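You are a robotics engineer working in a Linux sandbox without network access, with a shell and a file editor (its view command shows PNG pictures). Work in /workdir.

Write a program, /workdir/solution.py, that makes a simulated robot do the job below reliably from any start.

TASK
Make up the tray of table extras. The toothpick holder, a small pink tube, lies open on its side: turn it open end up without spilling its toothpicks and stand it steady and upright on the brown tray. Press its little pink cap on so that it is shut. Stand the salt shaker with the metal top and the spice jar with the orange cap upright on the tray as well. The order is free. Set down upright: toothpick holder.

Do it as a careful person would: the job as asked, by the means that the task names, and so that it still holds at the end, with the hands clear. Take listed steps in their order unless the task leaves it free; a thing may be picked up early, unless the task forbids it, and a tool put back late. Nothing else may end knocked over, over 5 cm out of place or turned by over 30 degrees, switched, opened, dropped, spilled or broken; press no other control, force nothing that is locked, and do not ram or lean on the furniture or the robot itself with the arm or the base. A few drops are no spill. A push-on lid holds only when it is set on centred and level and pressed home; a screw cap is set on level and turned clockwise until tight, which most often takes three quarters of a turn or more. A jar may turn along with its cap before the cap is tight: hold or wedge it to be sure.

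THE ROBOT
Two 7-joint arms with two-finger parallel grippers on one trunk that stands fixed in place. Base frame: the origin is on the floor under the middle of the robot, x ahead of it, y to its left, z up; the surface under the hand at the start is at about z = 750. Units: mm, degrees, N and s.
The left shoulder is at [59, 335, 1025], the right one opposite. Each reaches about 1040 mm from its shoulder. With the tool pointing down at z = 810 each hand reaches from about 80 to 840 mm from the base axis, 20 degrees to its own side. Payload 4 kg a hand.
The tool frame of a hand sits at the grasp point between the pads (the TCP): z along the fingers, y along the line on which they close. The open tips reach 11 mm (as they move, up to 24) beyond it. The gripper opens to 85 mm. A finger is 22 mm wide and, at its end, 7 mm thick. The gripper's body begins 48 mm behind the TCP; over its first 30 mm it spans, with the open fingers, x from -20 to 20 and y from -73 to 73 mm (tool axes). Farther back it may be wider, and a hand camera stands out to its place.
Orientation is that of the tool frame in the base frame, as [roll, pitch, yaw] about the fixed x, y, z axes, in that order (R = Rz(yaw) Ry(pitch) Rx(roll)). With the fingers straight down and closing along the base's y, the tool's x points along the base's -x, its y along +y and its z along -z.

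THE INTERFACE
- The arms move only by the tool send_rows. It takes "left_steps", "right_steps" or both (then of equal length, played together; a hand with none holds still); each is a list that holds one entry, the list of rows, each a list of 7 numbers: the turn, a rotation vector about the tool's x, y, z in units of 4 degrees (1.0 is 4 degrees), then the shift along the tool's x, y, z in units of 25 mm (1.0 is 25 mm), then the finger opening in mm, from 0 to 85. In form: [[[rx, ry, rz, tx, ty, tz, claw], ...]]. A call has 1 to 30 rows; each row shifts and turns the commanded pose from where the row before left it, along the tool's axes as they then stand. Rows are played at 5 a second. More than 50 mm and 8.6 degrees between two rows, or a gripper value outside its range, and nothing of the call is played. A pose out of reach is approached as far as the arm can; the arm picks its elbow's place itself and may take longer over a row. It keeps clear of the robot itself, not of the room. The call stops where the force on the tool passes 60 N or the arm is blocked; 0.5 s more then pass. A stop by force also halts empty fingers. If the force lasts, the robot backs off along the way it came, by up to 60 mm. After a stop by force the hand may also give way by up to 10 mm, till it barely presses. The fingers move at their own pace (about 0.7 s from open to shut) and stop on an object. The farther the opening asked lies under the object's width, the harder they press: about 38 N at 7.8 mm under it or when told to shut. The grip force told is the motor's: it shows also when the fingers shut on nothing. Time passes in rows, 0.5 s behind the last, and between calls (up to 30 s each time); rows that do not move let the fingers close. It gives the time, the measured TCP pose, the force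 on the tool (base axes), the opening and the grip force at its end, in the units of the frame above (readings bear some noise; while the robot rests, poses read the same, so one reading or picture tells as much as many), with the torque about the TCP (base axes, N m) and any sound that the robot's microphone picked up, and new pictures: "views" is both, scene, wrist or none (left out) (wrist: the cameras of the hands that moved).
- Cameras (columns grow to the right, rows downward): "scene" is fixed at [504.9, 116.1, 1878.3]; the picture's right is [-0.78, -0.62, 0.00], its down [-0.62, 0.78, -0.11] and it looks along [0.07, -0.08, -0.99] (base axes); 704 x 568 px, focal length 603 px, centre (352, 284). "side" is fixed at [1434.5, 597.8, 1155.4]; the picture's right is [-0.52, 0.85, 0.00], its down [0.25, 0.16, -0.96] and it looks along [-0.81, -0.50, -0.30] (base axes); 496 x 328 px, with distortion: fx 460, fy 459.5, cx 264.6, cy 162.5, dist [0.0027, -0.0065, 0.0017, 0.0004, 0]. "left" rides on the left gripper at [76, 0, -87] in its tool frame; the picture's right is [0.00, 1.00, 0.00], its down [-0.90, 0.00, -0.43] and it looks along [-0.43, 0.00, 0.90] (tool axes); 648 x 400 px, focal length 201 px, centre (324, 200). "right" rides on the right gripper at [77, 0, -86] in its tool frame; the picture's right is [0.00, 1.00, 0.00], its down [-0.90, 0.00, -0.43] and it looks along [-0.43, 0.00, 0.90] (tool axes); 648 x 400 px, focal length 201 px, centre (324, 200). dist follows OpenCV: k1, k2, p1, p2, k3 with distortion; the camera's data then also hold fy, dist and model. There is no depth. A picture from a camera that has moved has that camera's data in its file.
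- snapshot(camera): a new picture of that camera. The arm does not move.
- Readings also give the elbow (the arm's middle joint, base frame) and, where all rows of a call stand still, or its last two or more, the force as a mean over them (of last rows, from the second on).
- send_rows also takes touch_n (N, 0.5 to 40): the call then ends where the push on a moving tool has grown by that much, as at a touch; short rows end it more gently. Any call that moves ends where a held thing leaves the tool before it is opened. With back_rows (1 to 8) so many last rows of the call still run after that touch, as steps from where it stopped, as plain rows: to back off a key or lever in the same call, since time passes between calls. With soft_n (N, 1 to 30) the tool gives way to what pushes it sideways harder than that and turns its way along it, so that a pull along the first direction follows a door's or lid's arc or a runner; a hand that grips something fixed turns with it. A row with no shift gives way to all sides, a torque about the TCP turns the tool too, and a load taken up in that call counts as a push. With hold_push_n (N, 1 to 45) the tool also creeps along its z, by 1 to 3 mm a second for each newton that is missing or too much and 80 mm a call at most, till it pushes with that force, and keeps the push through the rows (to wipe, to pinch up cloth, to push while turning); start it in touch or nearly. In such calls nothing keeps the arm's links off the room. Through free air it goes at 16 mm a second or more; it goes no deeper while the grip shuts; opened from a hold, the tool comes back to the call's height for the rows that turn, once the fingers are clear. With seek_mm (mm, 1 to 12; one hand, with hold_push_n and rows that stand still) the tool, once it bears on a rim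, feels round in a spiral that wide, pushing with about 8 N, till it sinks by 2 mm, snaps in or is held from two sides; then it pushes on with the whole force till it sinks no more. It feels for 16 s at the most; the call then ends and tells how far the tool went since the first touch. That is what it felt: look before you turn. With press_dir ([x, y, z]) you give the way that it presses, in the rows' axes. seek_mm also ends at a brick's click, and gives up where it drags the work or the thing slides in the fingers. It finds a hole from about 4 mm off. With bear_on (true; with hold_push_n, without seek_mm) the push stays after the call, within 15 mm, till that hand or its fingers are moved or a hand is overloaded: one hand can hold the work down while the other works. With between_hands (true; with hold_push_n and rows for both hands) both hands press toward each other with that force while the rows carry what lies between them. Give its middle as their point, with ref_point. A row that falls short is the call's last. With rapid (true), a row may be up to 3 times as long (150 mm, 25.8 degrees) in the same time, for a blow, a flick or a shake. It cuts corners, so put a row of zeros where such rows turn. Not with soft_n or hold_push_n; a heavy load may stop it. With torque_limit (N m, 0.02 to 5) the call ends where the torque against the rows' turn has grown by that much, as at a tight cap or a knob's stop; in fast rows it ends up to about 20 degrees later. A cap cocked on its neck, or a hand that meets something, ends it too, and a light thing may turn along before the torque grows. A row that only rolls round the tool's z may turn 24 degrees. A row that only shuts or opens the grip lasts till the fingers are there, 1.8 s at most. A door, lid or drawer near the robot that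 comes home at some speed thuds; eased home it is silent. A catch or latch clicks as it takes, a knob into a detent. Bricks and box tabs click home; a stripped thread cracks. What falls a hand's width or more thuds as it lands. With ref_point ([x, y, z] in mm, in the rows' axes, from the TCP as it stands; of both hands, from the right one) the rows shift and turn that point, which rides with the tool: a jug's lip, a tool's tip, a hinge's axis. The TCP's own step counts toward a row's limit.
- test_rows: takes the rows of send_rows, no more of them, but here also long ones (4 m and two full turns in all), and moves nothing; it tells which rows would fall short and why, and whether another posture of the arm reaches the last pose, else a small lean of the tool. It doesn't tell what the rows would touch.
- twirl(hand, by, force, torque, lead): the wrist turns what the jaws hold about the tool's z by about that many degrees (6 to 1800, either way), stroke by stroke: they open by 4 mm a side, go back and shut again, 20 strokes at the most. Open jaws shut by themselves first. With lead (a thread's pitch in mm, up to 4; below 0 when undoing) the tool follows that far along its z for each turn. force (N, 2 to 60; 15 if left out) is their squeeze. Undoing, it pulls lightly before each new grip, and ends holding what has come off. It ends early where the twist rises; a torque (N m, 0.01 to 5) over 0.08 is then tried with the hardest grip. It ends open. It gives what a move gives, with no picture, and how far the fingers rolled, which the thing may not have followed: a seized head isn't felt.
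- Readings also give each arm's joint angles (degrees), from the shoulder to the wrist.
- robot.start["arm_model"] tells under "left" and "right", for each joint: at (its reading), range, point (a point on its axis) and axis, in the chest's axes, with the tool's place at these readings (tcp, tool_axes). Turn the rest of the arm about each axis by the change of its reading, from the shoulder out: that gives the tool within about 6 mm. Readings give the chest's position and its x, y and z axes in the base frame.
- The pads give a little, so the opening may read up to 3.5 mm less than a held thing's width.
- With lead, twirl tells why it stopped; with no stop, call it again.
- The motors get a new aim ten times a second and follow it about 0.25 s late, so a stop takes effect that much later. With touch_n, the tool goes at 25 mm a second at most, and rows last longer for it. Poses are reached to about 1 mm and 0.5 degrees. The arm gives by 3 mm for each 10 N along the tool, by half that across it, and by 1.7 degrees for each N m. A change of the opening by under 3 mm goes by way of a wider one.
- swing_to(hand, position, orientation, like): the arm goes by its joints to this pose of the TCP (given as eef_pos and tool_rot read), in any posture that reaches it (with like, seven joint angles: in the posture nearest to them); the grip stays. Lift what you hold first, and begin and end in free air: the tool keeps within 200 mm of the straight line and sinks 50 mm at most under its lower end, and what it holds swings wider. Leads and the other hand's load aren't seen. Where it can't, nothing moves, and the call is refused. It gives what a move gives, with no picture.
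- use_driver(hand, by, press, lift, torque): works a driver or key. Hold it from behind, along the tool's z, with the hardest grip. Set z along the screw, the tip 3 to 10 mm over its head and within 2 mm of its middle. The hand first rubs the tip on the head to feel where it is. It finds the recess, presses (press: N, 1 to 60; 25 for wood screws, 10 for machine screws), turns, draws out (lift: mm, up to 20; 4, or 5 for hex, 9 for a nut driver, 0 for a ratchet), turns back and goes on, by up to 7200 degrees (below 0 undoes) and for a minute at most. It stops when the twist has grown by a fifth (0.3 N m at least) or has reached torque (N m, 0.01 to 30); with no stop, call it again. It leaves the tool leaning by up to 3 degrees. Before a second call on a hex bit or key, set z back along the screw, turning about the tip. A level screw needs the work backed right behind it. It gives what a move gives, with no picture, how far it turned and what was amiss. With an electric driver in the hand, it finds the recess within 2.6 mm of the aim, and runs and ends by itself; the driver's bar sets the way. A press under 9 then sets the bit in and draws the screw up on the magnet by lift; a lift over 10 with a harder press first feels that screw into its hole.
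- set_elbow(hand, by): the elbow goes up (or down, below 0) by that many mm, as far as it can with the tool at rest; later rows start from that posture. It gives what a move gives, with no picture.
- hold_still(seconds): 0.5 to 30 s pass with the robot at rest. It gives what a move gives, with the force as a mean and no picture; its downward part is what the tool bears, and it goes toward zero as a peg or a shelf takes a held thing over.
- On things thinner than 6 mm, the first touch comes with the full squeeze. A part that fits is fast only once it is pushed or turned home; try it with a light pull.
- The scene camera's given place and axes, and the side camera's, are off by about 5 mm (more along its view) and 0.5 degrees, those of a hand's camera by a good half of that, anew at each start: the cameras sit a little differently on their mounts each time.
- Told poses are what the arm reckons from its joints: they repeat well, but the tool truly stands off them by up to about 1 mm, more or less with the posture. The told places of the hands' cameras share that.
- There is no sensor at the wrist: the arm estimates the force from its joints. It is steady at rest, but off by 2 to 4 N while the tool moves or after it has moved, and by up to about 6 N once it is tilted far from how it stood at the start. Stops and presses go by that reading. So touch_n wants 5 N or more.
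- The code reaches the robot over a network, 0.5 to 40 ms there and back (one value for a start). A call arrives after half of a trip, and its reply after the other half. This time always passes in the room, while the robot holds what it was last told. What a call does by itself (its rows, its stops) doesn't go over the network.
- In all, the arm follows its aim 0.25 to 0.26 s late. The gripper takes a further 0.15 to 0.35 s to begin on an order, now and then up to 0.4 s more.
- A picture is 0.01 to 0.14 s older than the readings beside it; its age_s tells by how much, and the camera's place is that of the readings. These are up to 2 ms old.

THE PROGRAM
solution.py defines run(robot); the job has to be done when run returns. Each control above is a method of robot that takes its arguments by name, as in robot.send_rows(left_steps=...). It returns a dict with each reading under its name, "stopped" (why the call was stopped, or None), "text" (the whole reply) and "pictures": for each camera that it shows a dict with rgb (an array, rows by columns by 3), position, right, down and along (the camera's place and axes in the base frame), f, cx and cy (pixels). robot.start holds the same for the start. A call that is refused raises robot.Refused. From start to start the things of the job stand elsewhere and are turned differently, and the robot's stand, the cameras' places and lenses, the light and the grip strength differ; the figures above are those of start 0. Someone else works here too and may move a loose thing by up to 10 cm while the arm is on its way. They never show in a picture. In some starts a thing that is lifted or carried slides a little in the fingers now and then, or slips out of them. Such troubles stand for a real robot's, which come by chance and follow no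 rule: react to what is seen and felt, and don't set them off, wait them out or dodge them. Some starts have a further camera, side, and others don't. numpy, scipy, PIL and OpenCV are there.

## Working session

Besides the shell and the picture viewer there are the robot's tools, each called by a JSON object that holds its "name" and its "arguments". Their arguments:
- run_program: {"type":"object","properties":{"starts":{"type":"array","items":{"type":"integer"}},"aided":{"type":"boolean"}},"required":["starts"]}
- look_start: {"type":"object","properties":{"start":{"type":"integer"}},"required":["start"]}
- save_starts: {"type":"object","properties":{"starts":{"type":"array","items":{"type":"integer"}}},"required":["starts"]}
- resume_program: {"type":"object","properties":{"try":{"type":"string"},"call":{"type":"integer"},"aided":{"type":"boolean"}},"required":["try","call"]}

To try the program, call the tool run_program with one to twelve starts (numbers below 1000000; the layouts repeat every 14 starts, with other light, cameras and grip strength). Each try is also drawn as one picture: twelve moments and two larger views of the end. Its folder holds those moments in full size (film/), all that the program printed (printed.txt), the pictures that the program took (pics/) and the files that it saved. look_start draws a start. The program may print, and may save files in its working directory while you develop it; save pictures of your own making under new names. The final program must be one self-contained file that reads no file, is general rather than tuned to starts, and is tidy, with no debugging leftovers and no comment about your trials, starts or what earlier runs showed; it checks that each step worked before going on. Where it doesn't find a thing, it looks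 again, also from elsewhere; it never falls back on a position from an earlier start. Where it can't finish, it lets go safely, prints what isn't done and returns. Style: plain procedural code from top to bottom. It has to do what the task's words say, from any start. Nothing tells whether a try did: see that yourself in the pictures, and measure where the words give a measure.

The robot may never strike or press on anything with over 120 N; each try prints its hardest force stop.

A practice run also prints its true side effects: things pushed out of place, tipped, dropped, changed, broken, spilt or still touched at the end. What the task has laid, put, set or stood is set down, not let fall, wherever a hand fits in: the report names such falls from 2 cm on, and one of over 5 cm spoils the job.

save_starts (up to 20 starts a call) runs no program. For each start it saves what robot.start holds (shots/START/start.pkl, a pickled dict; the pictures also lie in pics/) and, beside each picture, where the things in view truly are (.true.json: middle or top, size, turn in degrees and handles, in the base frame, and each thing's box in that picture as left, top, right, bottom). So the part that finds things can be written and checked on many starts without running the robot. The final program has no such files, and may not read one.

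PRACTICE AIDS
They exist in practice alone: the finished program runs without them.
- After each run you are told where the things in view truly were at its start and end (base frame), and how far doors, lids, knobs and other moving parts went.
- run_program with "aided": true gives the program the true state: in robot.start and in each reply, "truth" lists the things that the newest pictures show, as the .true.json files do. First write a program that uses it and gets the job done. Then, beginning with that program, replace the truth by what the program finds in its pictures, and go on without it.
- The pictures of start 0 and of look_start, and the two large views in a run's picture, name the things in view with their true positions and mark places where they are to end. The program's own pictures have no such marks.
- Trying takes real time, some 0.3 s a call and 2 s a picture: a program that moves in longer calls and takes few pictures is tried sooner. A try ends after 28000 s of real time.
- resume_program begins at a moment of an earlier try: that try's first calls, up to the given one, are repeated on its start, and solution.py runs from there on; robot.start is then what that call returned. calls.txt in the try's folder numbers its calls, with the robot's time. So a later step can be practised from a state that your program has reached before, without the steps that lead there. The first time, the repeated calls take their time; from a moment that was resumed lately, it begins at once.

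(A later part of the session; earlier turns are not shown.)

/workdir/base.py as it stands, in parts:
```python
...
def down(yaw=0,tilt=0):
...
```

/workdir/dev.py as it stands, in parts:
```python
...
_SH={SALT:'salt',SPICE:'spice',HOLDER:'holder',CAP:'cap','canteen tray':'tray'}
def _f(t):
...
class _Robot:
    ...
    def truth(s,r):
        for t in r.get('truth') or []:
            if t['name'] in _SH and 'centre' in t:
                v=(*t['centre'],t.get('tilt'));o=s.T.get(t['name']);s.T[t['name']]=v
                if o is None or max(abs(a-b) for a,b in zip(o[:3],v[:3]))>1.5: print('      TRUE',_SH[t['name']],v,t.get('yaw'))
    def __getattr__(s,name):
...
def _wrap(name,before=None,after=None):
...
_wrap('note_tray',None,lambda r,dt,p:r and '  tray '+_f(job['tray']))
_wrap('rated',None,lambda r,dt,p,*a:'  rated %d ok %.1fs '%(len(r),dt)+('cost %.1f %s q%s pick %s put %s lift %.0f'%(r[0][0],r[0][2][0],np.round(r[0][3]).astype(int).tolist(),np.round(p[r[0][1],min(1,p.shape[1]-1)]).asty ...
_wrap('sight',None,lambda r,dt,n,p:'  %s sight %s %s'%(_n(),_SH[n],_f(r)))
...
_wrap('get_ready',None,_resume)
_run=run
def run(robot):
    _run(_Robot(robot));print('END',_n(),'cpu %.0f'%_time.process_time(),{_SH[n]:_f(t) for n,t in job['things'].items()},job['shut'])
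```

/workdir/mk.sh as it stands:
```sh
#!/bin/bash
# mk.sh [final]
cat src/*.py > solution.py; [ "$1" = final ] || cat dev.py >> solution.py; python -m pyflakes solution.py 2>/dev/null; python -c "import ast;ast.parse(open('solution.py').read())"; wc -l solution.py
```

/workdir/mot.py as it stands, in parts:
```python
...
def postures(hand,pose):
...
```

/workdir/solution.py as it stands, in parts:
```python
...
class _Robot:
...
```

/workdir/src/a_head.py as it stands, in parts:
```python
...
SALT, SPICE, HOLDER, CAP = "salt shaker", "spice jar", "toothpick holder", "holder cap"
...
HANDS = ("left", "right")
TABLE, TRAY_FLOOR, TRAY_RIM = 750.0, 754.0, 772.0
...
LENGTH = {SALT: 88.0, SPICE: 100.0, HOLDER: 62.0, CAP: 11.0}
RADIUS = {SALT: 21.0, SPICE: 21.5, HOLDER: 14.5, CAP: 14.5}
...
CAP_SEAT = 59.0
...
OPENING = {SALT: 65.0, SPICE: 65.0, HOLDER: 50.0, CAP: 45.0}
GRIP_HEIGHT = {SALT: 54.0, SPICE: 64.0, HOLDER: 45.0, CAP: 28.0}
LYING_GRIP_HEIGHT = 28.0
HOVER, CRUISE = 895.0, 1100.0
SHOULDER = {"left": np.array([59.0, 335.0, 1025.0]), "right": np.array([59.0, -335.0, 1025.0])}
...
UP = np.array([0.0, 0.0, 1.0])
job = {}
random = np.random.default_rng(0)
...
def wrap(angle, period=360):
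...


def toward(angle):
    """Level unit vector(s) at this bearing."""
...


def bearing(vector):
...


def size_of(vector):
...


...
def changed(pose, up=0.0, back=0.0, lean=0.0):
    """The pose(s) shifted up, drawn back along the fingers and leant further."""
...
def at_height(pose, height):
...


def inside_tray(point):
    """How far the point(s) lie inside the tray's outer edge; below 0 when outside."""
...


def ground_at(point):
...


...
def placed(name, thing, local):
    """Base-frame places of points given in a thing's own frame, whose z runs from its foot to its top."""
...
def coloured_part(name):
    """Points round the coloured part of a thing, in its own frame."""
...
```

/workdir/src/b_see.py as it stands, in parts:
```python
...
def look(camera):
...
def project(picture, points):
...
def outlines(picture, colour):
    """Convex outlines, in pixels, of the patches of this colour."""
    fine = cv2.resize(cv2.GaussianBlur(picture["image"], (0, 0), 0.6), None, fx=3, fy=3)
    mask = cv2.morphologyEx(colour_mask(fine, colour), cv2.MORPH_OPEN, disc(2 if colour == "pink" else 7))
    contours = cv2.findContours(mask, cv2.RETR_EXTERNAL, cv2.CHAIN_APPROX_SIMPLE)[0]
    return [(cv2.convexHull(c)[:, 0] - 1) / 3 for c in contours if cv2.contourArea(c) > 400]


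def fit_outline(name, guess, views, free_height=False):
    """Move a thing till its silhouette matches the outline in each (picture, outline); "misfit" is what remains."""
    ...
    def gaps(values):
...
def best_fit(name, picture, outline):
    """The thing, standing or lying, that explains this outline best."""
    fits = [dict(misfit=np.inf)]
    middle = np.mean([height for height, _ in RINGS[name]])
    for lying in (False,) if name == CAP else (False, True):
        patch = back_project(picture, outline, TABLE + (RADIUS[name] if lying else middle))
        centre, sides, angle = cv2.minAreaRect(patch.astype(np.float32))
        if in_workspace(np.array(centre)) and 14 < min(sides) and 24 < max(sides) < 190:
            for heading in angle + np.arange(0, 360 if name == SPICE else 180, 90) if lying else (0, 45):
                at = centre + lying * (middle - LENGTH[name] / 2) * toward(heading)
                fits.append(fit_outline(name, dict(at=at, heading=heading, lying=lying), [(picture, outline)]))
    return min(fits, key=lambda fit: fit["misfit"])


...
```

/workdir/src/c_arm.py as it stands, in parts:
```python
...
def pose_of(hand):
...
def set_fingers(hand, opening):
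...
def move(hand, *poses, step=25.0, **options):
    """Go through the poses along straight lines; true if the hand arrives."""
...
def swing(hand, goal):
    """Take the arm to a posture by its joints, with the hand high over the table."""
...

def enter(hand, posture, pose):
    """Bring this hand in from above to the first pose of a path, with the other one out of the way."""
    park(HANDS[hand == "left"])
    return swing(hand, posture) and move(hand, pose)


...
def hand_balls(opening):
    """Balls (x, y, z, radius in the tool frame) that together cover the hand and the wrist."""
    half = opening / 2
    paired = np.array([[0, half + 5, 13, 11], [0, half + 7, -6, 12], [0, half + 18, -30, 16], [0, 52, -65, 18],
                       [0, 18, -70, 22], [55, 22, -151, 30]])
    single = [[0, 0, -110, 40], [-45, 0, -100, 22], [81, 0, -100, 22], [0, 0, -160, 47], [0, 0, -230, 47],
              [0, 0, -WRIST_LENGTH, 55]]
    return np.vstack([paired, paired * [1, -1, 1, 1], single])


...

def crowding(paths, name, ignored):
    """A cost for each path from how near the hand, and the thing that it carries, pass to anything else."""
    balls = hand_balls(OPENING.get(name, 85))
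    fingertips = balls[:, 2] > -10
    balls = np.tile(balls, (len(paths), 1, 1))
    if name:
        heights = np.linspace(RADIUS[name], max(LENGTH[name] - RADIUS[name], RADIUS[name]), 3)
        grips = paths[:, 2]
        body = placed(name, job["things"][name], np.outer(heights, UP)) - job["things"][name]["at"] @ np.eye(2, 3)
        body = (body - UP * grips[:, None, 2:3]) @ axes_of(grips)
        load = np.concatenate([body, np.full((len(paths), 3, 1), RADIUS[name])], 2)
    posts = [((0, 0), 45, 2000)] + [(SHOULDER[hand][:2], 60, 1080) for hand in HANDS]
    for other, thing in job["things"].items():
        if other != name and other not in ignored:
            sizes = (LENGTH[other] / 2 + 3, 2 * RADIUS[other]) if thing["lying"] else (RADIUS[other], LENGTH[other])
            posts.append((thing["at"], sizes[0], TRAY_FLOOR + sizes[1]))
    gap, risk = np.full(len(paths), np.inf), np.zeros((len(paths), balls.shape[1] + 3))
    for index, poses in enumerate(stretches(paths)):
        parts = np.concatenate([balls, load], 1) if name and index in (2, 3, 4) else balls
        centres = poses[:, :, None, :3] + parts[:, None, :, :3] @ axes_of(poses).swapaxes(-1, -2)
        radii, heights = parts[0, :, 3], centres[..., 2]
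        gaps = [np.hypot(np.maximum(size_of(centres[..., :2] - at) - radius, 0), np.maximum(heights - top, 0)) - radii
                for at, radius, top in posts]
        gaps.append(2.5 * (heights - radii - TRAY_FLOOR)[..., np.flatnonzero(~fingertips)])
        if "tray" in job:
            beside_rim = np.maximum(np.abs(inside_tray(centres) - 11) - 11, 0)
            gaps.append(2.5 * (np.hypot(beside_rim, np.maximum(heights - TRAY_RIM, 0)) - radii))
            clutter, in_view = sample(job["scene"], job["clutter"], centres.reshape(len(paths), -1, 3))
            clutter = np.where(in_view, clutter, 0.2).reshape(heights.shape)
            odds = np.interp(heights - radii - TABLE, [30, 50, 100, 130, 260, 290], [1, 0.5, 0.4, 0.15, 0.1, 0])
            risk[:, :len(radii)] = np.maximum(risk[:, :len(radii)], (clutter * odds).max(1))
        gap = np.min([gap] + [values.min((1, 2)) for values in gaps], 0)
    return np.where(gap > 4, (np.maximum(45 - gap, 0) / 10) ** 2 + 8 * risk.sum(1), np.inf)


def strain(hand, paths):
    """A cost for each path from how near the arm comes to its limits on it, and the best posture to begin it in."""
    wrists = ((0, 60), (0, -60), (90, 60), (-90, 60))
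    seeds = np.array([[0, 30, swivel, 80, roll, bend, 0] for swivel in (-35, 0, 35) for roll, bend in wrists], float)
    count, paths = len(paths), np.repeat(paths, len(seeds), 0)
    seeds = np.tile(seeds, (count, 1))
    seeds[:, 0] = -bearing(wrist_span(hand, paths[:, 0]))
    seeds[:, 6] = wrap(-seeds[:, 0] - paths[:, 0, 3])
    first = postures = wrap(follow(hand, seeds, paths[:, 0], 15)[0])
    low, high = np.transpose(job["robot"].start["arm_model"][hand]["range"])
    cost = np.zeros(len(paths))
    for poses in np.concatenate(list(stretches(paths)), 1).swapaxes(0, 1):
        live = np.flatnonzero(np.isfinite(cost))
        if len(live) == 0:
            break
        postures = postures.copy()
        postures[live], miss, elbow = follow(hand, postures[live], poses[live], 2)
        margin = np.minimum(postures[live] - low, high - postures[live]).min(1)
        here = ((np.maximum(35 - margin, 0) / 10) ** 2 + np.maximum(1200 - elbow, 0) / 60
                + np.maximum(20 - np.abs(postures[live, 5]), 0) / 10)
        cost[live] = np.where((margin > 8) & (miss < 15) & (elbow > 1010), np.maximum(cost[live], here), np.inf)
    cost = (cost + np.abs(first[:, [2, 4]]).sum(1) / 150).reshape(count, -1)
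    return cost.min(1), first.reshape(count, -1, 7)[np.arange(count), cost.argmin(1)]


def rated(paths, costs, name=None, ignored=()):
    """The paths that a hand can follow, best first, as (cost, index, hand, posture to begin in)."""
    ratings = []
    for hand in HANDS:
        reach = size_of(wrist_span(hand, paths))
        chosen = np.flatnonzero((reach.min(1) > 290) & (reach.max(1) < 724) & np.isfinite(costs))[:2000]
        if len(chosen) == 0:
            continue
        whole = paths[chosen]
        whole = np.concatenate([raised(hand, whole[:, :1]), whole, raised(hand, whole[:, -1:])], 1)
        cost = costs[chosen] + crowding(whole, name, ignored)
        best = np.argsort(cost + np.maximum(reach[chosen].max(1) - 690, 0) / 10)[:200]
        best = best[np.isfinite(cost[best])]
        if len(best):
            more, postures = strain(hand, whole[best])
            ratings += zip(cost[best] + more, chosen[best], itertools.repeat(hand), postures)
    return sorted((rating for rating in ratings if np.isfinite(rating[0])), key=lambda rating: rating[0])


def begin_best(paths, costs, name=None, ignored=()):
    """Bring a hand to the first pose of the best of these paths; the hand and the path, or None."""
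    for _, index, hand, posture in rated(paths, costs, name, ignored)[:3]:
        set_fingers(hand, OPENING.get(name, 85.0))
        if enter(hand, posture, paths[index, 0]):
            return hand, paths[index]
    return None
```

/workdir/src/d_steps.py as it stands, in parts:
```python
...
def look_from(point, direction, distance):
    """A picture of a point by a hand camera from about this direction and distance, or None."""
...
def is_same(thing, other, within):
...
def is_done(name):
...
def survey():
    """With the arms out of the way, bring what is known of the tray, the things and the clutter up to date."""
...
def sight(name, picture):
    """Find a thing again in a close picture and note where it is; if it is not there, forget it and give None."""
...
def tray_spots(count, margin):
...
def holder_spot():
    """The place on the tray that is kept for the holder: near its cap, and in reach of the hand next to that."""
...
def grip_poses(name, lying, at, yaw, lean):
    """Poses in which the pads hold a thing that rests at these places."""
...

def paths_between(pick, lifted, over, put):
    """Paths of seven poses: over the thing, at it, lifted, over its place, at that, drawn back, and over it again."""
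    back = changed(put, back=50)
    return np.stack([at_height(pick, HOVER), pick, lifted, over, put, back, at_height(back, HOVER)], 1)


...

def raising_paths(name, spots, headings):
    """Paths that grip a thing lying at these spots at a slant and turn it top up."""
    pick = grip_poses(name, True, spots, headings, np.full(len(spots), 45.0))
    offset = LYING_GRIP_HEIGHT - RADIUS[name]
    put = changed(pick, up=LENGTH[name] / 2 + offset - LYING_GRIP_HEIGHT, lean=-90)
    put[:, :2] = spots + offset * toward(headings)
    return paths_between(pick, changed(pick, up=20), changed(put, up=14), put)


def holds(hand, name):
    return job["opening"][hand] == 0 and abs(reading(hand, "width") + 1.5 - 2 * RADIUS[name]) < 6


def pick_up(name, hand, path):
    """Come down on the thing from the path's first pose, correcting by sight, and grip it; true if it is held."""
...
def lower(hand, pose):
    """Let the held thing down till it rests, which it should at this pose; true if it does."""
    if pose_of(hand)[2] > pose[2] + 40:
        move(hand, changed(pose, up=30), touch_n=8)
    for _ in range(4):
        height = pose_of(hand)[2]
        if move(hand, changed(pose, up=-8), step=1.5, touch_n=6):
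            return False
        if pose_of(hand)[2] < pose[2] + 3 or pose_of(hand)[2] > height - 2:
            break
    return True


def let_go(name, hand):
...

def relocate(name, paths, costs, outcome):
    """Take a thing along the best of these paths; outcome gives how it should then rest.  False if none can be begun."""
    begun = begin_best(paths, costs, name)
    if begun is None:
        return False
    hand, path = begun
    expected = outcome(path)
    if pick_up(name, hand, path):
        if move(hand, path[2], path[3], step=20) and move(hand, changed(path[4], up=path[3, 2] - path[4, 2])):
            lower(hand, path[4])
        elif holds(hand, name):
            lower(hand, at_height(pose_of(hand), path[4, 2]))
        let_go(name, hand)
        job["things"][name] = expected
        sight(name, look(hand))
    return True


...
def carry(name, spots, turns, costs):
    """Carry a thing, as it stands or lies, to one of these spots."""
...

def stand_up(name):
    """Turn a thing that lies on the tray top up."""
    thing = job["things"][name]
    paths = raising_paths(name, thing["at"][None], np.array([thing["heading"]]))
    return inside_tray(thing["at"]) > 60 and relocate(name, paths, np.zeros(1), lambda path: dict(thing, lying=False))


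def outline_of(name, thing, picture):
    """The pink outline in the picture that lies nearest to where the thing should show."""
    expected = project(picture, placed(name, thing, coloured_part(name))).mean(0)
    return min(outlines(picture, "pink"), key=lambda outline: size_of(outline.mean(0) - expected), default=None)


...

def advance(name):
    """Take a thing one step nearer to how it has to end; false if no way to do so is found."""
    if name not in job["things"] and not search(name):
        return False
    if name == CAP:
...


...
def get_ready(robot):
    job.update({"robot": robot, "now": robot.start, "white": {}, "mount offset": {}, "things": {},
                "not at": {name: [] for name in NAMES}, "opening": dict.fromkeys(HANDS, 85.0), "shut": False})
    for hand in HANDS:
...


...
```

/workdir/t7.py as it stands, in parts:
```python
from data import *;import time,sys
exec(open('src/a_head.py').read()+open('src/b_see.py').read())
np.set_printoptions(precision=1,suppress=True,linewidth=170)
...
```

{"name": "resume_program", "arguments": {"try": "010_start2", "call": 117, "aided": true}}

```text
start 2: the program ran to its end; ended at 387 s after 74 calls; force stops 0; side effects: none; picture: runs/012_start2/film.png
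truly, at the start (base frame, mm): toothpick holder middle [429.0, -161.0, 764.0], turned -45.0 degrees; canteen tray middle [505.0, 202.0, 761.0], turned 82.0 degrees; salt shaker middle [781.0, 38.0, 794.0], turned 65.0 degrees; spice jar middle [940.0, 239.0, 800.0], turned -173.0 degrees; jug lid middle [632.0, -402.0, 970.0], turned 28.0 degrees; holder cap middle [610.0, -140.0, 755.0], turned -90.0 degrees; curry plate middle [446.0, -317.0, 764.0], turned -50.0 degrees; water jug middle [610.0, -414.0, 859.0], turned 28.0 degrees; chicken scrap middle [780.0, -232.0, 765.0], turned -117.0 degrees; chicken bone middle [795.0, -239.0, 766.0], turned -142.0 degrees; chicken scrap middle [801.0, -259.0, 767.0], turned -70.0 degrees; flatbread piece middle [815.0, -242.0, 758.0]; chicken scrap middle [822.0, -245.0, 765.0], turned -105.0 degrees; bread plate middle [825.0, -255.0, 764.0], turned -80.0 degrees; yoghurt plate middle [446.0, -505.0, 764.0], turned -15.0 degrees; jug lid middle [701.0, -570.0, 997.0], turned 2.0 degrees
truly, at the end (base frame, mm): toothpick holder middle [503.0, 79.0, 785.0], turned -49.0 degrees; canteen tray middle [505.0, 202.0, 761.0], turned 82.0 degrees; salt shaker middle [582.0, 314.0, 798.0], turned 111.0 degrees; spice jar middle [590.0, 199.0, 804.0], turned -141.0 degrees; holder cap middle [448.0, 170.0, 759.0], turned -68.0 degrees; lid middle [590.0, 199.0, 848.0], turned -141.0 degrees; tumbler middle [680.0, 495.0, 796.0], turned -90.0 degrees
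  TRUE tray (505.0, 202.0, 761.0, 0) 82.0
      TRUE salt (582.0, 314.0, 798.0, 0) 111.0
      TRUE spice (580.0, 205.0, 804.0, 0) -142.0
  mount {'left': array([-0.1, -1.9,  0.2]), 'right': array([ 3.9, -2.9,  0.3]), 'scene': array([ 8.4, -2.8,  0.5])}
  tray [510. 200.] h82 m0.91 r0.0
  rated 398 ok 1.3s cost 1.3 r q[30, 36, 0, 46, -5, 89, -149] pick [614, 17, 897, -119, -10] put [614, 17, 897, -119, -10] lift 0
      TRUE cap (570.0, -53.0, 755.0, 0) -72.0
  #9 t278 sight cap [569.7 -53.7] h18 m0.15 r0.0
  rated 2 ok 0.0s cost 2.6 l q[37, 36, 1, 46, 0, 98, -62] pick [570, -54, 895, 25, 0] put [570, -54, 895, 25, 0] lift 0
left
  #20 t303 sight cap [571.7 -54. ] h19 m0.18 r-0.0
  #22 t305 sight cap [571.8 -54. ] h19 m0.14 r-0.0
[571.3 -55.3 781.3  25.   -0.1]
      TRUE cap (570.0, -55.0, 756.0, 1) -71.0
w 29.4
      TRUE cap (448.0, 170.0, 789.0, 1) -68.0
   #28 t318 send_rows l [449.2 170.7 784.2] F [-1.1, 2.2, 2.2] w 29.1 stopped in row 23 (left hand): touch 
      TRUE cap (448.0, 170.0, 760.0, 1) -68.0
   T holder cap [448.0, 170.0, 759.0] 0 -68.0
  #33 t322 sight cap [448.9 169.6] h21 m0.26 r0.0
  #35 t324 sight cap [449.  169.5] h21 m0.21 r0.0
  #37 t325 sight cap [449.5 169.7] h21 m0.28 r0.0
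  #39 t326 sight cap [449.6 170. ] h22 m0.27 r0.0
  #41 t330 sight cap [448.9 169.7] h21 m0.26 r0.0
      TRUE spice (589.0, 206.0, 805.0, 3) -140.0
      TRUE spice (590.0, 199.0, 804.0, 0) -141.0
  #44 t336 sight cap [449.8 169.9] h19 m0.36 r-0.0
w at 45 33.6
   T holder cap [448.0, 170.0, 759.0] 0 -68.0
   #54 t355 send_rows l [397.8 217.  777.9] F [0.3, 0.1, 2.6] w 0.0 stopped in row 18 (left hand): touch 
edge at 40 inside; tip z 754.3
   #57 t362 send_rows l [389.  218.2 777.9] F [-0.2, 0.9, 1.6] w 0.0 stopped in row 20 (left hand): touch 
edge at 32 inside; tip z 754.3
   #60 t368 send_rows l [383.1 219.3 777.8] F [0.3, 0.3, 3.4] w 0.0 stopped in row 19 (left hand): touch 
edge at 26 inside; tip z 754.1999999999999
   #63 t374 send_rows l [377.  219.  777.9] F [-0.1, 0.1, 1.7] w 0.0 stopped in row 19 (left hand): touch 
edge at 20 inside; tip z 754.3
   #66 t379 send_rows l [371.6 220.4 784. ] F [0.9, 0.0, 2.5] w 0.0 stopped in row 15 (left hand): touch 
edge at 14 inside; tip z 760.4
   #69 t383 send_rows l [367.  221.  789.4] F [1.5, -0.9, 2.0] w 0.0 stopped in row 12 (left hand): touch 
edge at 8 inside; tip z 765.8
   #72 t387 send_rows l [359.7 222.  795.9] F [0.4, 1.0, 1.2] w 0.0 stopped in row 7 (left hand): touch 
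edge at 2 inside; tip z 772.3
```

```bash
cd /workdir
python - <<'E'
s=open('src/c_arm.py').read()
s=s.replace('''    paired = np.array([[0, half + 5, 13, 11], [0, half + 7, -6, 12], [0, half + 18, -30, 16], [0, 52, -65, 18],
                       [0, 18, -70, 22], [55, 22, -151, 30]])''','''    paired = np.array([[6, half + 3, 17, 5.5], [-6, half + 3, 17, 5.5], [0, half + 4, -3, 12], [0, half + 18, -30, 16],
                       [0, 52, -65, 18], [0, 18, -70, 22], [55, 22, -151, 30]])''')
s=s.replace('''            beside_rim = np.maximum(np.abs(inside_tray(centres) - 11) - 11, 0)
            gaps.append(2.5 * (np.hypot(beside_rim, np.maximum(heights - TRAY_RIM, 0)) - radii))
''','''            inside, above = inside_tray(centres), heights - TRAY_RIM
            gaps.append(4 * (np.max([-inside, above, 0.7 * (inside + above - 2)], 0) - radii))
''')
s=s.replace("gaps.append(2.5 * (heights - radii - TRAY_FLOOR)","gaps.append(4 * (heights - radii - TRAY_FLOOR)")
s=s.replace('''        heights = np.linspace(RADIUS[name], max(LENGTH[name] - RADIUS[name], RADIUS[name]), 3)''','''        heights = np.linspace(RADIUS[name], max(LENGTH[name] - RADIUS[name], RADIUS[name]), 3)''')
s=s.replace('''                + np.maximum(20 - np.abs(postures[live, 5]), 0) / 10)''','''                + np.maximum(20 - np.abs(postures[live, 5]), 0) / 10
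                + np.maximum(postures[live, 0] * np.sign(SHOULDER[hand][1]) - 45, 0) / 3)''')
open('src/c_arm.py','w').write(s)
s=open('src/b_see.py').read()
s=s.replace("    for lying in (False,) if name == CAP else (False, True):","    for lying in (False, True):")
s=s.replace("and 14 < min(sides) and 24 < max(sides) < 190","and 8 < min(sides) and 24 < max(sides) < 190")
s=s.replace("if cv2.contourArea(c) > 400]","if cv2.contourArea(c) > 250]")
open('src/b_see.py','w').write(s)
s=open('src/d_steps.py').read()
a=s.index("def raising_paths");b=s.index("def holds")
s=s[:a]+'''def turning_paths(name, spots, headings):
    """Paths that grip a thing at these spots at a slant and give it a quarter turn about its middle."""
    heights = RADIUS[name], LENGTH[name] / 2
    before, after = heights if job["things"][name]["lying"] else heights[::-1]
    above = SLANT_GRIP_HEIGHT - before
    behind = SLANT_GRIP_HEIGHT - after if name == CAP else above
    level = np.full(len(spots), TRAY_FLOOR)
    pick = np.column_stack([spots - behind * toward(headings), level + before + above, headings, 0 * level + 45])
    put = np.column_stack([spots + above * toward(headings), level + after + behind, headings, 0 * level - 45])
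    return paths_between(pick, changed(pick, up=16), changed(put, up=14), put)


'''+s[b:]
s=s.replace("raising_paths","turning_paths")
a=s.index("def stand_up");b=s.index("def outline_of")
s=s[:a]+'''def turn_up(name):
    """On the tray, turn a lying thing top up, or tip an upside-down cap onto its edge."""
    thing = job["things"][name]
    headings = thing["heading"] + np.arange(0, 1 if thing["lying"] else 360, 90)
    paths = turning_paths(name, np.tile(thing["at"], (len(headings), 1)), headings)

    def outcome(path):
        return {"at": thing["at"], "heading": path[4, 3], "lying": not thing["lying"], "ends known": True}

    return inside_tray(thing["at"]) > 60 and relocate(name, paths, np.zeros(len(paths)), outcome)


'''+s[b:]
s=s.replace("stand_up(","turn_up(")
open('src/d_steps.py','w').write(s)
s=open('src/a_head.py').read()
s=s.replace("LYING_GRIP_HEIGHT = 28.0\n","LYING_GRIP_HEIGHT, SLANT_GRIP_HEIGHT = 28.0, 26.0\n")
open('src/a_head.py','w').write(s)
E
cat > x2.py <<'E'


def T(n=CAP):
    r=job['robot'].snapshot(camera='scene');t=[t for t in r['truth'] if t['name']==n][0];print('   T',n,t['centre'],t.get('tilt'),t.get('yaw'));return t
def views():
    c=job['things'][CAP]['at']
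    for d,dist in((UP,170),(np.array([-.65,0,.76]),190),(np.array([0,-.65,.76]),190)):
        p=look_from(np.array([*c,760]),d,dist)
        if p: sight(CAP,p)
def run(robot):
    get_ready(_Robot(robot));survey()
    job['things'][HOLDER]['at']
    spots, headings = tray_spots(3000, 85), random.uniform(-180, 180, 3000)
    ratings = rated(turning_paths(CAP, spots, headings), np.zeros(3000), CAP)
    draws = random.integers(len(ratings), size=10000)
    costs, chosen = (np.array([rating[part] for rating in ratings])[draws] for part in (0, 1))
    print(carry(CAP, spots[chosen], wrap(headings[chosen] - job["things"][CAP]["heading"],90), costs))
    for k in range(2):
        print(turn_up(CAP));T()
        print(turn_up(CAP));T()
        views()
E
./mk.sh; cat x2.py >> solution.py
```

```text
1078 solution.py
```

{"name": "resume_program", "arguments": {"try": "010_start2", "call": 117, "aided": true}}

```text
start 2: the program crashed; ended at 290 s after 16 calls; force stops 0; side effects: none; picture: runs/013_start2/film.png
truly, at the start (base frame, mm): toothpick holder middle [429.0, -161.0, 764.0], turned -45.0 degrees; canteen tray middle [505.0, 202.0, 761.0], turned 82.0 degrees; salt shaker middle [781.0, 38.0, 794.0], turned 65.0 degrees; spice jar middle [940.0, 239.0, 800.0], turned -173.0 degrees; jug lid middle [632.0, -402.0, 970.0], turned 28.0 degrees; holder cap middle [610.0, -140.0, 755.0], turned -90.0 degrees; curry plate middle [446.0, -317.0, 764.0], turned -50.0 degrees; water jug middle [610.0, -414.0, 859.0], turned 28.0 degrees; chicken scrap middle [780.0, -232.0, 765.0], turned -117.0 degrees; chicken bone middle [795.0, -239.0, 766.0], turned -142.0 degrees; chicken scrap middle [801.0, -259.0, 767.0], turned -70.0 degrees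; flatbread piece middle [815.0, -242.0, 758.0]; chicken scrap middle [822.0, -245.0, 765.0], turned -105.0 degrees; bread plate middle [825.0, -255.0, 764.0], turned -80.0 degrees; yoghurt plate middle [446.0, -505.0, 764.0], turned -15.0 degrees; jug lid middle [701.0, -570.0, 997.0], turned 2.0 degrees
truly, at the end (base frame, mm): toothpick holder middle [503.0, 79.0, 785.0], turned -49.0 degrees; canteen tray middle [505.0, 202.0, 761.0], turned 82.0 degrees; salt shaker middle [582.0, 314.0, 798.0], turned 111.0 degrees; spice jar middle [580.0, 205.0, 804.0], turned -142.0 degrees; holder cap middle [555.0, 26.0, 759.0], turned 19.0 degrees; lid middle [580.0, 205.0, 848.0], turned -142.0 degrees; curry plate middle [446.0, -317.0, 764.0], turned -50.0 degrees; chicken scrap middle [780.0, -232.0, 765.0], turned -117.0 degrees; chicken bone middle [795.0, -239.0, 766.0], turned -142.0 degrees; chicken scrap middle [801.0, -259.0, 767.0], turned -70.0 degrees; flatbread piece middle [815.0, -242.0, 758.0]; jug lid middle [632.0, -402.0, 970.0], turned 28.0 degrees; chicken scrap middle [822.0, -245.0, 765.0], turned -105.0 degrees; bread plate middle [825.0, -255.0, 764.0], turned -80.0 degrees; water jug middle [610.0, -414.0, 859.0], turned 28.0 degrees
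      TRUE holder (503.0, 79.0, 785.0, 0) -49.0
      TRUE tray (505.0, 202.0, 761.0, 0) 82.0
      TRUE salt (582.0, 314.0, 798.0, 0) 111.0
      TRUE spice (580.0, 205.0, 804.0, 0) -142.0
  mount {'left': array([-0.1, -1.9,  0.2]), 'right': array([ 3.9, -2.9,  0.3]), 'scene': array([ 8.4, -2.8,  0.5])}
  tray [510. 200.] h82 m0.91 r0.0
  rated 4 ok 1.2s cost 9.4 r q[22, 48, -35, 45, -19, 99, 97] pick [455, 179, 780, 147, 45] put [428, 196, 780, 147, -45] lift 16
  rated 400 ok 3.7s cost 25.7 l q[37, 36, 1, 46, 0, 98, 36] pick [571, -55, 778, 287, 0] put [445, 185, 782, 327, 0] lift 130
      TRUE cap (570.0, -53.0, 755.0, 0) -72.0
  #7 t276 sight cap [571.6 -55. ] h18 m0.16 r-0.0
  #9 t279 sight cap [571.1 -54.9] h18 m0.14 r0.0
  #11 t284 pick_up True [571.7 -55.1 779.1 -71.8   0.3] w 28.8
   #12 t287 send_rows l [541.8   2.3 906.8] F [0.2, 0.7, 0.5] w 0.0 stopped in row 12 (left hand): the held thing left the tool ['heard: thud']
      TRUE cap (555.0, 26.0, 759.0, 0) 19.0
  #15 t290 sight cap None
True
Traceback (most recent call last):
  File "solution.py", line 1097, in run
    print(turn_up(CAP));T()
          ~~~~~~~^^^^^
  File "solution.py", line 878, in turn_up
    thing = job["things"][name]
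            ~~~~~~~~~~~~~^^^^^^
KeyError: 'holder cap'
```

```bash
cd /workdir; python - <<'E'
s=open('src/a_head.py').read()
s=s.replace("HOLDER: 45.0, CAP: 28.0}","HOLDER: 45.0, CAP: 27.0}")
s=s.replace("LYING_GRIP_HEIGHT, SLANT_GRIP_HEIGHT = 28.0, 26.0\n","LYING_GRIP_HEIGHT = 26.5\n")
open('src/a_head.py','w').write(s)
s=open('src/c_arm.py').read()
s=s.replace("def crowding(paths, name, ignored):","def crowding(paths, name):").replace("if other != name and other not in ignored:","if other != name:")
s=s.replace("name=None, ignored=()):","name=None):").replace("crowding(whole, name, ignored)","crowding(whole, name)")
s=s.replace("if name and index in (2, 3, 4) else","if name and 2 <= index <= 5 else")
s=s.replace('''    for _, index, hand, posture in rated(paths, costs, name, ignored)[:3]:
        set_fingers(hand, OPENING.get(name, 85.0))
        if enter(hand, posture, paths[index, 0]):
            return hand, paths[index]
    return None
''','''    ratings = rated(paths, costs, name)
    for _, index, hand, posture in ratings[:1] + ratings[len(ratings) // 4::len(ratings) // 3 + 1]:
        if enter(hand, posture, paths[index, 0], OPENING.get(name, 85.0)):
            return hand, index
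    return None
''').replace("the hand and the path, or None.","the hand and the path's index, or None.")
s=s.replace('''def enter(hand, posture, pose):''','''def enter(hand, posture, pose, opening):''').replace('''    return swing(hand, posture) and move(hand, pose)
''','''    if not swing(hand, posture):
        return False
    job["opening"][hand] = opening
    return move(hand, pose)
''')
open('src/c_arm.py','w').write(s)
s=open('src/d_steps.py').read()
a=s.index("def paths_between");b=s.index("def holds")
s=s[:a]+'''def paths_between(pick, lifted, over, put, detour=0.0):
    """Paths of eight poses: above the thing, at it, lifted, midway, over its place, at that, drawn back, above."""
    midway = (lifted + over) / 2
    midway[:, :2] += np.reshape(detour, (-1, 1)) * toward(bearing(over - lifted) + 90)
    back = changed(put, back=50)
    return np.stack([at_height(pick, HOVER), pick, lifted, midway, over, put, back, at_height(back, HOVER)], 1)


def random_grips(name, count):
    """Yaws and leans at which the thing may be gripped, and a cost for each."""
    thing = job["things"][name]
    if name == CAP and not thing["lying"]:
        askew = random.choice([0, 1], count) * random.uniform(-45, 45, count)
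        return thing["heading"] + random.choice([0, 90, 180, 270], count) + askew, np.zeros(count), np.abs(askew) / 3
    if thing["lying"]:
        yaw, lean = thing["heading"] + random.choice([0, 180], count), random.uniform(-20, 50, count)
    else:
        yaw, lean = random.uniform(-180, 180, count), random.uniform(0, 68, count)
    return yaw, lean, np.abs(lean - 25) / 25


def carrying_paths(name, spots, yaw, lean, turns):
    """Paths at random heights and with random detours that take a thing to these spots; and a cost for each."""
    thing, count = job["things"][name], len(spots)
    pick = grip_poses(name, thing["lying"], thing["at"], yaw, lean)
    put = grip_poses(name, thing["lying"], spots, yaw + turns, lean)
    tilt = -5 * np.cos(np.radians(yaw - thing["heading"])) * thing["lying"]
    height = TRAY_RIM + random.choice([12, 12, 12, 45, 105], count)
    detour = random.choice([0, 1], count) * random.uniform(-150, 150, count)
    paths = paths_between(pick, changed(pick, up=height - ground_at(pick), lean=tilt),
                          changed(put, up=height - ground_at(put), lean=tilt), put, detour)
    length = size_of(np.diff(paths[:, 2:5, :2], axis=1)).sum(1)
    return paths, np.abs(turns) / 90 + length / 150 + (height - TRAY_RIM) / 6


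def turning_paths(name, spots, headings):
    """Paths that grip a thing at these spots on the tray at a slant and give it a quarter turn about its middle."""
    heights = RADIUS[name], LENGTH[name] / 2
    before, after = heights if job["things"][name]["lying"] else heights[::-1]
    above = LYING_GRIP_HEIGHT - 1 - before
    behind = LYING_GRIP_HEIGHT - after if name == CAP else 11
    level = np.zeros(len(spots))
    pick = np.column_stack([spots - behind * toward(headings), level + TRAY_FLOOR + before + above, headings, level + 50])
    put = np.column_stack([spots + above * toward(headings), level + TRAY_FLOOR + after + behind, headings, level - 40])
    return paths_between(pick, changed(pick, up=16), changed(put, up=14), put)


'''+s[b:]
a=s.index("def relocate");b=s.index("def advance")
s=s[:a]+'''def relocate(name, paths, costs, spots, headings, lying):
    """Take a thing along the best of these paths, to rest at its spot and heading; false if none can be begun."""
    begun = begin_best(paths, costs, name)
    if begun is None:
        return False
    hand, index = begun
    path = paths[index]
    if not pick_up(name, hand, path):
        return True
    arrived = move(hand, *path[2:4], at_height(path[5], path[4, 2]) if lying else path[4], step=20)
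    if holds(hand, name):
        lower(hand, path[5] if arrived else at_height(pose_of(hand), path[5, 2]))
        job["things"][name].update(at=spots[index], heading=headings[index], lying=lying)
        let_go(name, hand)
        sight(name, look(hand))
    else:
        del job["things"][name]
    return True


# ---------------------------------------------------------------- the steps of the job

def carry(name, spots, turns, costs):
    """Carry a thing, as it stands or lies, to one of these spots."""
    thing = job["things"][name]
    yaw, lean, awkward = random_grips(name, len(spots))
    paths, effort = carrying_paths(name, spots, yaw, lean, turns)
    return relocate(name, paths, costs + awkward + effort, spots, thing["heading"] + turns, thing["lying"])


def spot_costs(name, spots):
    """The holder belongs at the spot kept for it, its cap near by and in reach, and a shaker well clear of them."""
    away = size_of(spots - (job["things"][HOLDER]["at"] if is_done(HOLDER) else holder_spot()))
    if name == CAP:
        return np.abs(away - 110) / 30 + np.min([size_of(spots - SHOULDER[hand][:2]) for hand in HANDS], 0) / 50
    return away / 20 if name == HOLDER else np.maximum(270 - away, 0) / 15


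def carry_to_tray(name):
    spots = tray_spots(30000, 62)
    return carry(name, spots, random.uniform(-90, 90, len(spots)), spot_costs(name, spots))


def lay_on_tray(name):
    """Lay a thing on the tray where and how a hand can then turn it."""
    spots, headings = tray_spots(4000, 70), random.uniform(-180, 180, 4000)
    ratings = rated(turning_paths(name, spots, headings), spot_costs(name, spots), name)
    if not ratings:
        return False
    draws = random.integers(len(ratings), size=10000)
    costs, chosen = (np.array([rating[part] for rating in ratings])[draws] for part in (0, 1))
    thing = job["things"][name]
    return carry(name, spots[chosen], wrap(headings[chosen] - thing["heading"], 360 if thing["lying"] else 90), costs)


def turn_up(name):
    """On the tray, turn a lying thing top up, or tip an upside-down cap onto its edge."""
    thing = job["things"][name]
    headings = thing["heading"] + np.arange(0, 1 if thing["lying"] else 360, 90)
    spots = np.tile(thing["at"], (len(headings), 1))
    thing["ends known"] = True
    return inside_tray(thing["at"]) > 55 and relocate(name, turning_paths(name, spots, headings), 0 * headings,
                                                      spots, headings, not thing["lying"])


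def outline_of(name, thing, picture):
    """The pink outline in the picture that lies nearest to where the thing should show."""
    expected = project(picture, placed(name, thing, coloured_part(name))).mean(0)
    return min(outlines(picture, "pink"), key=lambda outline: size_of(outline.mean(0) - expected),
               default=expected[None])


def cap_in_hand(hand, picture, grip_height):
    """How far ahead of the TCP and to its left the held cap's middle is, and how far the cap is turned."""
    pose = pose_of(hand)
    cap = dict(at=pose[:2], heading=pose[3], lying=False, rise=pose[2] - grip_height - ground_at(pose))
    cap = fit_outline(CAP, cap, [(picture, outline_of(CAP, cap, picture))])
    return np.array([*toward([pose[3], pose[3] + 90]) @ (cap["at"] - pose[:2]), wrap(cap["heading"] - pose[3], 90)])


def aim_cap(hand, beside, grip_height, gripped):
    """Look at the holder from two sides; the pose that centres the cap over it, or None if either has shifted."""
    views = []
    for side in (-1, 1):
        pose = beside.copy()
        pose[:2] += 32 * side * toward(beside[3] + 90)
        if not (move(hand, pose, step=12) and holds(hand, CAP)):
            return None
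        picture = look(hand)
        views.append((picture, outline_of(HOLDER, job["things"][HOLDER], picture)))
    holder = fit_outline(HOLDER, job["things"][HOLDER], views, free_height=True)
    held = cap_in_hand(hand, picture, grip_height)
    if holder["misfit"] > 1.5 or not is_same(holder, job["things"][HOLDER], 20) or size_of((held - gripped)[:2]) > 1.5:
        return None
    job["things"][HOLDER].update(at=holder["at"], heading=holder["heading"])
    yaw = beside[3] + wrap(holder["heading"] - beside[3] - held[2], 90)
    return np.array([*(holder["at"] - held[:2] @ toward([yaw, yaw + 90])), beside[2], yaw, 0.0])


def press_cap(hand, path):
    """Carry the gripped cap to the holder, set it on and press till it snaps home; true if it did."""
    grip_height = pose_of(hand)[2] - ground_at(pose_of(hand))
    gripped = cap_in_hand(hand, look(hand), grip_height)
    home = TRAY_FLOOR + CAP_SEAT + grip_height
    beside, clear = path[4], at_height(path[4], home + 16)
    if not move(hand, *path[2:5], step=20):
        return False
    for _ in range(3):
        aim = aim_cap(hand, beside, grip_height, gripped)
        if aim is None:
            return False
        aim[:2] += random.normal(0, min(0.4 * job["misses"], 1.5), 2)
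        if move(hand, clear, at_height(aim, clear[2]), step=12) and move(hand, at_height(aim, home + 10)):
            move(hand, at_height(aim, home - 12), step=1.0, touch_n=16)
            if "snap" in job["now"]["text"]:
                return True
        job["misses"] += 1
        move(hand, at_height(pose_of(hand), clear[2]), clear, beside, step=12)
    return False


def put_cap_on():
    """Fetch the cap and press it on; a cap that no hand can bring over at once goes onto the tray first."""
    cap, holder, count = job["things"][CAP], job["things"][HOLDER], 1500
    yaw = cap["heading"] + random.choice([0, 90, 180, 270], count)
    turns = wrap(holder["heading"] - cap["heading"], 90) + random.choice([-180, -90, 0, 90, 180], count)
    beside = holder["at"] - 58 * toward(yaw + turns)
    paths, costs = carrying_paths(CAP, beside, yaw, np.zeros(count), turns)
    paths[:, 5] = paths[:, 6] = at_height(paths[:, 4], TRAY_FLOOR + CAP_SEAT + GRIP_HEIGHT[CAP] + 25)
    paths[:, 6:, :2] = holder["at"]
    usable = (inside_tray(beside) > 42) & (paths[:, 4, 2] < TRAY_RIM + 60)
    begun = begin_best(paths, np.where(usable, costs, np.inf), CAP)
    if begun is None:
        return carry_to_tray(CAP)
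    hand, path = begun[0], paths[begun[1]]
    if pick_up(CAP, hand, path):
        job["shut"] = press_cap(hand, path)
        if holds(hand, CAP):
            if not job["shut"] and move(hand, path[4]):
                lower(hand, at_height(path[4], TRAY_FLOOR + GRIP_HEIGHT[CAP]))
            let_go(CAP, hand)
        del job["things"][CAP]
    return True


'''+s[b:]
s=s.replace('''        if pose_of(hand)[2] < pose[2] + 3 or''','''        if not holds_any(hand) or pose_of(hand)[2] < pose[2] + 3 or''') if False else s
s=s.replace('''"shut": False})''','''"shut": False,
                "misses": 0})''')
open('src/d_steps.py','w').write(s)
s=open('dev.py').read()
s=s.replace("min(4,p.shape[1]-1)","min(5,p.shape[1]-1)")
s=s.replace("_run=run\n","_wrap('cap_in_hand',None,lambda r,dt,*a:'  cap in hand %s'%r)\n_run=run\n")
s=s.replace("""print('      TRUE',_SH[t['name']],v,t.get('yaw'))""","""print('      TRUE #%d t%.0f'%(s.n,r['t']),_SH[t['name']],*['%.0f'%x for x in v if x is not None],'y',t.get('yaw'),*['tcp-dz %.1f'%(r[h+'_eef_pos'][2]-v[2]) for h in HANDS if r.get(h+'_gripper_force',0)>5])""")
s=s.replace("{_SH[n]:_f(t) for n,t in job['things'].items()},job['shut'])","job['shut'],'misses',job['misses'])")
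s+='''
import sys as _sys, builtins as _b
_log=open('log.txt','w')
def print(*a,**k):
    _b.print(*a,**k,file=_log,flush=True)
    if str(a[0]).startswith(('END','Not done')): _b.print(*a,**k)
'''
open('dev.py','w').write(s)
E
./mk.sh
```

```text
1102 solution.py
```

{"name": "run_program", "arguments": {"starts": [0,1,3,4,5,7], "aided": true}}

```text
start 0: the program ran to its end; ended at 332 s after 144 calls; force stops 0; side effects: none; picture: runs/014_start0/film.png
truly, at the start (base frame, mm): toothpick holder middle [479.0, -161.0, 764.0], turned -45.0 degrees; canteen tray middle [606.0, 224.0, 761.0], turned 90.0 degrees; salt shaker middle [888.0, -100.0, 794.0], turned -84.0 degrees; spice jar middle [1013.0, 260.0, 800.0], turned 6.0 degrees; holder cap middle [660.0, -140.0, 755.0], turned -90.0 degrees; curry plate middle [496.0, -317.0, 764.0], turned -50.0 degrees; jug lid middle [682.0, -402.0, 970.0], turned 28.0 degrees; water jug middle [660.0, -414.0, 859.0], turned 28.0 degrees; chicken scrap middle [830.0, -232.0, 765.0], turned -117.0 degrees; chicken bone middle [845.0, -239.0, 766.0], turned -142.0 degrees; chicken scrap middle [851.0, -259.0, 767.0], turned -70.0 degrees; flatbread piece middle [865.0, -242.0, 758.0]; chicken scrap middle [872.0, -245.0, 765.0], turned -105.0 degrees; yoghurt plate middle [496.0, -505.0, 764.0], turned -15.0 degrees; tumbler middle [730.0, 495.0, 796.0], turned -90.0 degrees; bread plate middle [875.0, -255.0, 764.0], turned -80.0 degrees
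truly, at the end (base frame, mm): toothpick holder middle [535.0, 95.0, 785.0], turned -45.0 degrees; canteen tray middle [606.0, 224.0, 761.0], turned 90.0 degrees; salt shaker middle [675.0, 327.0, 798.0], turned -60.0 degrees; spice jar middle [696.0, 204.0, 804.0], turned 25.0 degrees
END #144 t332 cpu 44 True misses 0

start 1: the program ran to its end; ended at 651 s after 305 calls; force stops 0; side effects: tray was pushed out of place; picture: runs/014_start1/film.png
truly, at the start (base frame, mm): toothpick holder middle [429.0, -161.0, 764.0], turned -45.0 degrees; canteen tray middle [539.0, 73.0, 761.0], turned 5.0 degrees; salt shaker middle [930.0, 147.0, 794.0], turned 25.0 degrees; spice jar middle [941.0, -89.0, 800.0], turned -154.0 degrees; jug lid middle [632.0, -402.0, 970.0], turned 28.0 degrees; curry plate middle [446.0, -317.0, 764.0], turned -50.0 degrees; water jug middle [610.0, -414.0, 859.0], turned 28.0 degrees; holder cap middle [610.0, -140.0, 755.0], turned -90.0 degrees; yoghurt plate middle [446.0, -505.0, 764.0], turned -15.0 degrees
truly, at the end (base frame, mm): toothpick holder middle [559.0, 3.0, 785.0], turned -52.0 degrees; canteen tray middle [459.0, 86.0, 761.0], turned 2.0 degrees; salt shaker middle [595.0, 181.0, 798.0], turned 18.0 degrees; spice jar middle [363.0, 165.0, 804.0], turned -33.0 degrees; lid middle [363.0, 165.0, 848.0], turned -33.0 degrees
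Not done: the holder cap is not pressed on.
END #305 t651 cpu 74 False misses 0

start 3: the program ran to its end; ended at 772 s after 352 calls; force stops 0; side effects: none; picture: runs/014_start3/film.png
truly, at the start (base frame, mm): toothpick holder middle [379.0, -161.0, 764.0], turned -45.0 degrees; canteen tray middle [520.0, 170.0, 761.0], turned -90.0 degrees; salt shaker middle [890.0, 122.0, 794.0], turned -30.0 degrees; spice jar middle [815.0, 247.0, 800.0], turned 166.0 degrees; jug lid middle [582.0, -402.0, 970.0], turned 28.0 degrees; curry plate middle [396.0, -317.0, 764.0], turned -50.0 degrees; holder cap middle [560.0, -140.0, 755.0], turned -90.0 degrees; water jug middle [560.0, -414.0, 859.0], turned 28.0 degrees; tumbler middle [630.0, 495.0, 796.0], turned -90.0 degrees; lid middle [815.0, 247.0, 844.0], turned 166.0 degrees; mug middle [765.0, 475.0, 797.0], turned 110.0 degrees; chicken scrap middle [730.0, -232.0, 765.0], turned -117.0 degrees
truly, at the end (base frame, mm): toothpick holder middle [525.0, 39.0, 785.0], turned -71.0 degrees; canteen tray middle [520.0, 170.0, 761.0], turned -90.0 degrees; salt shaker middle [611.0, 144.0, 798.0], turned -27.0 degrees; spice jar middle [603.0, 274.0, 804.0], turned -152.0 degrees
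Not done: the holder cap is not pressed on.
END #352 t772 cpu 103 False misses 0

start 4: the program ran to its end; ended at 630 s after 292 calls; force stops 0; side effects: none; picture: runs/014_start4/film.png
truly, at the start (base frame, mm): toothpick holder middle [429.0, -111.0, 764.0], turned -45.0 degrees; canteen tray middle [561.0, 242.0, 761.0], turned 86.0 degrees; salt shaker middle [683.0, -51.0, 794.0], turned 166.0 degrees; spice jar middle [891.0, 43.0, 800.0], turned -180.0 degrees; jug lid middle [632.0, -352.0, 970.0], turned 28.0 degrees; curry plate middle [446.0, -267.0, 764.0], turned -50.0 degrees; water jug middle [610.0, -364.0, 859.0], turned 28.0 degrees; holder cap middle [610.0, -90.0, 755.0], turned -90.0 degrees; yoghurt plate middle [446.0, -455.0, 764.0], turned -15.0 degrees; tumbler middle [680.0, 545.0, 796.0], turned -90.0 degrees
truly, at the end (base frame, mm): toothpick holder middle [503.0, 109.0, 785.0], turned -121.0 degrees; canteen tray middle [561.0, 242.0, 761.0], turned 86.0 degrees; salt shaker middle [608.0, 380.0, 798.0], turned -121.0 degrees; spice jar middle [493.0, 361.0, 804.0], turned -101.0 degrees
Not done: the holder cap is not pressed on.
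END #292 t630 cpu 74 False misses 0

start 5: the program ran to its end; ended at 751 s after 351 calls; force stops 0; side effects: none; picture: runs/014_start5/film.png
truly, at the start (base frame, mm): toothpick holder middle [429.0, -211.0, 764.0], turned -45.0 degrees; canteen tray middle [570.0, 120.0, 761.0], turned -90.0 degrees; salt shaker middle [663.0, -133.0, 794.0], turned -175.0 degrees; spice jar middle [890.0, 190.0, 800.0], turned 168.0 degrees; jug lid middle [632.0, -452.0, 970.0], turned 28.0 degrees; curry plate middle [446.0, -367.0, 764.0], turned -50.0 degrees; water jug middle [610.0, -464.0, 859.0], turned 28.0 degrees; holder cap middle [610.0, -190.0, 755.0], turned -90.0 degrees; chicken scrap middle [780.0, -282.0, 765.0], turned -117.0 degrees; tumbler middle [680.0, 445.0, 796.0], turned -90.0 degrees; yoghurt plate middle [446.0, -555.0, 764.0], turned -15.0 degrees; chicken bone middle [795.0, -289.0, 766.0], turned -142.0 degrees; chicken scrap middle [801.0, -309.0, 767.0], turned -70.0 degrees; jug lid middle [701.0, -620.0, 997.0], turned 2.0 degrees; flatbread piece middle [815.0, -292.0, 758.0]; chicken scrap middle [822.0, -295.0, 765.0], turned -105.0 degrees
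truly, at the end (base frame, mm): toothpick holder middle [579.0, 7.0, 785.0], turned -55.0 degrees; canteen tray middle [570.0, 120.0, 761.0], turned -90.0 degrees; salt shaker middle [491.0, 241.0, 798.0], turned -179.0 degrees; spice jar middle [653.0, 253.0, 804.0], turned 178.0 degrees
Not done: the holder cap is not pressed on.
END #351 t751 cpu 107 False misses 3

start 7: the program ran to its end; ended at 270 s after 121 calls; force stops 0; side effects: tray was pushed out of place; picture: runs/014_start7/film.png
truly, at the start (base frame, mm): toothpick holder middle [821.0, 111.0, 764.0], turned 135.0 degrees; canteen tray middle [704.0, -191.0, 761.0], turned 6.0 degrees; salt shaker middle [214.0, 102.0, 794.0], turned -143.0 degrees; spice jar middle [327.0, -37.0, 800.0], turned 64.0 degrees; jug lid middle [617.0, 353.0, 970.0], turned -152.0 degrees; water jug middle [640.0, 364.0, 859.0], turned -152.0 degrees; chicken scrap middle [449.0, 209.0, 767.0], turned 110.0 degrees; lid middle [327.0, -37.0, 844.0], turned 64.0 degrees; chicken bone middle [455.0, 189.0, 766.0], turned 38.0 degrees; chicken scrap middle [470.0, 182.0, 765.0], turned 63.0 degrees; chicken scrap middle [428.0, 195.0, 765.0], turned 75.0 degrees; bread plate middle [425.0, 205.0, 764.0], turned 100.0 degrees; serving spoon middle [383.0, 207.0, 780.0], turned 56.0 degrees; flatbread piece middle [435.0, 192.0, 758.0]; jug lid middle [549.0, 520.0, 997.0], turned -178.0 degrees; potato piece middle [373.0, 397.0, 777.0], turned 52.0 degrees
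truly, at the end (base frame, mm): toothpick holder middle [651.0, -311.0, 785.0], turned 76.0 degrees; canteen tray middle [773.0, -336.0, 761.0], turned 8.0 degrees; salt shaker middle [936.0, -360.0, 798.0], turned 148.0 degrees; spice jar middle [889.0, -370.0, 804.0], turned 92.0 degrees; jug lid middle [549.0, 520.0, 997.0], turned -178.0 degrees; underplate middle [348.0, 391.0, 764.0], turned 110.0 degrees
Not done: the holder cap is not pressed on.
END #121 t270 cpu 48 False misses 0
```

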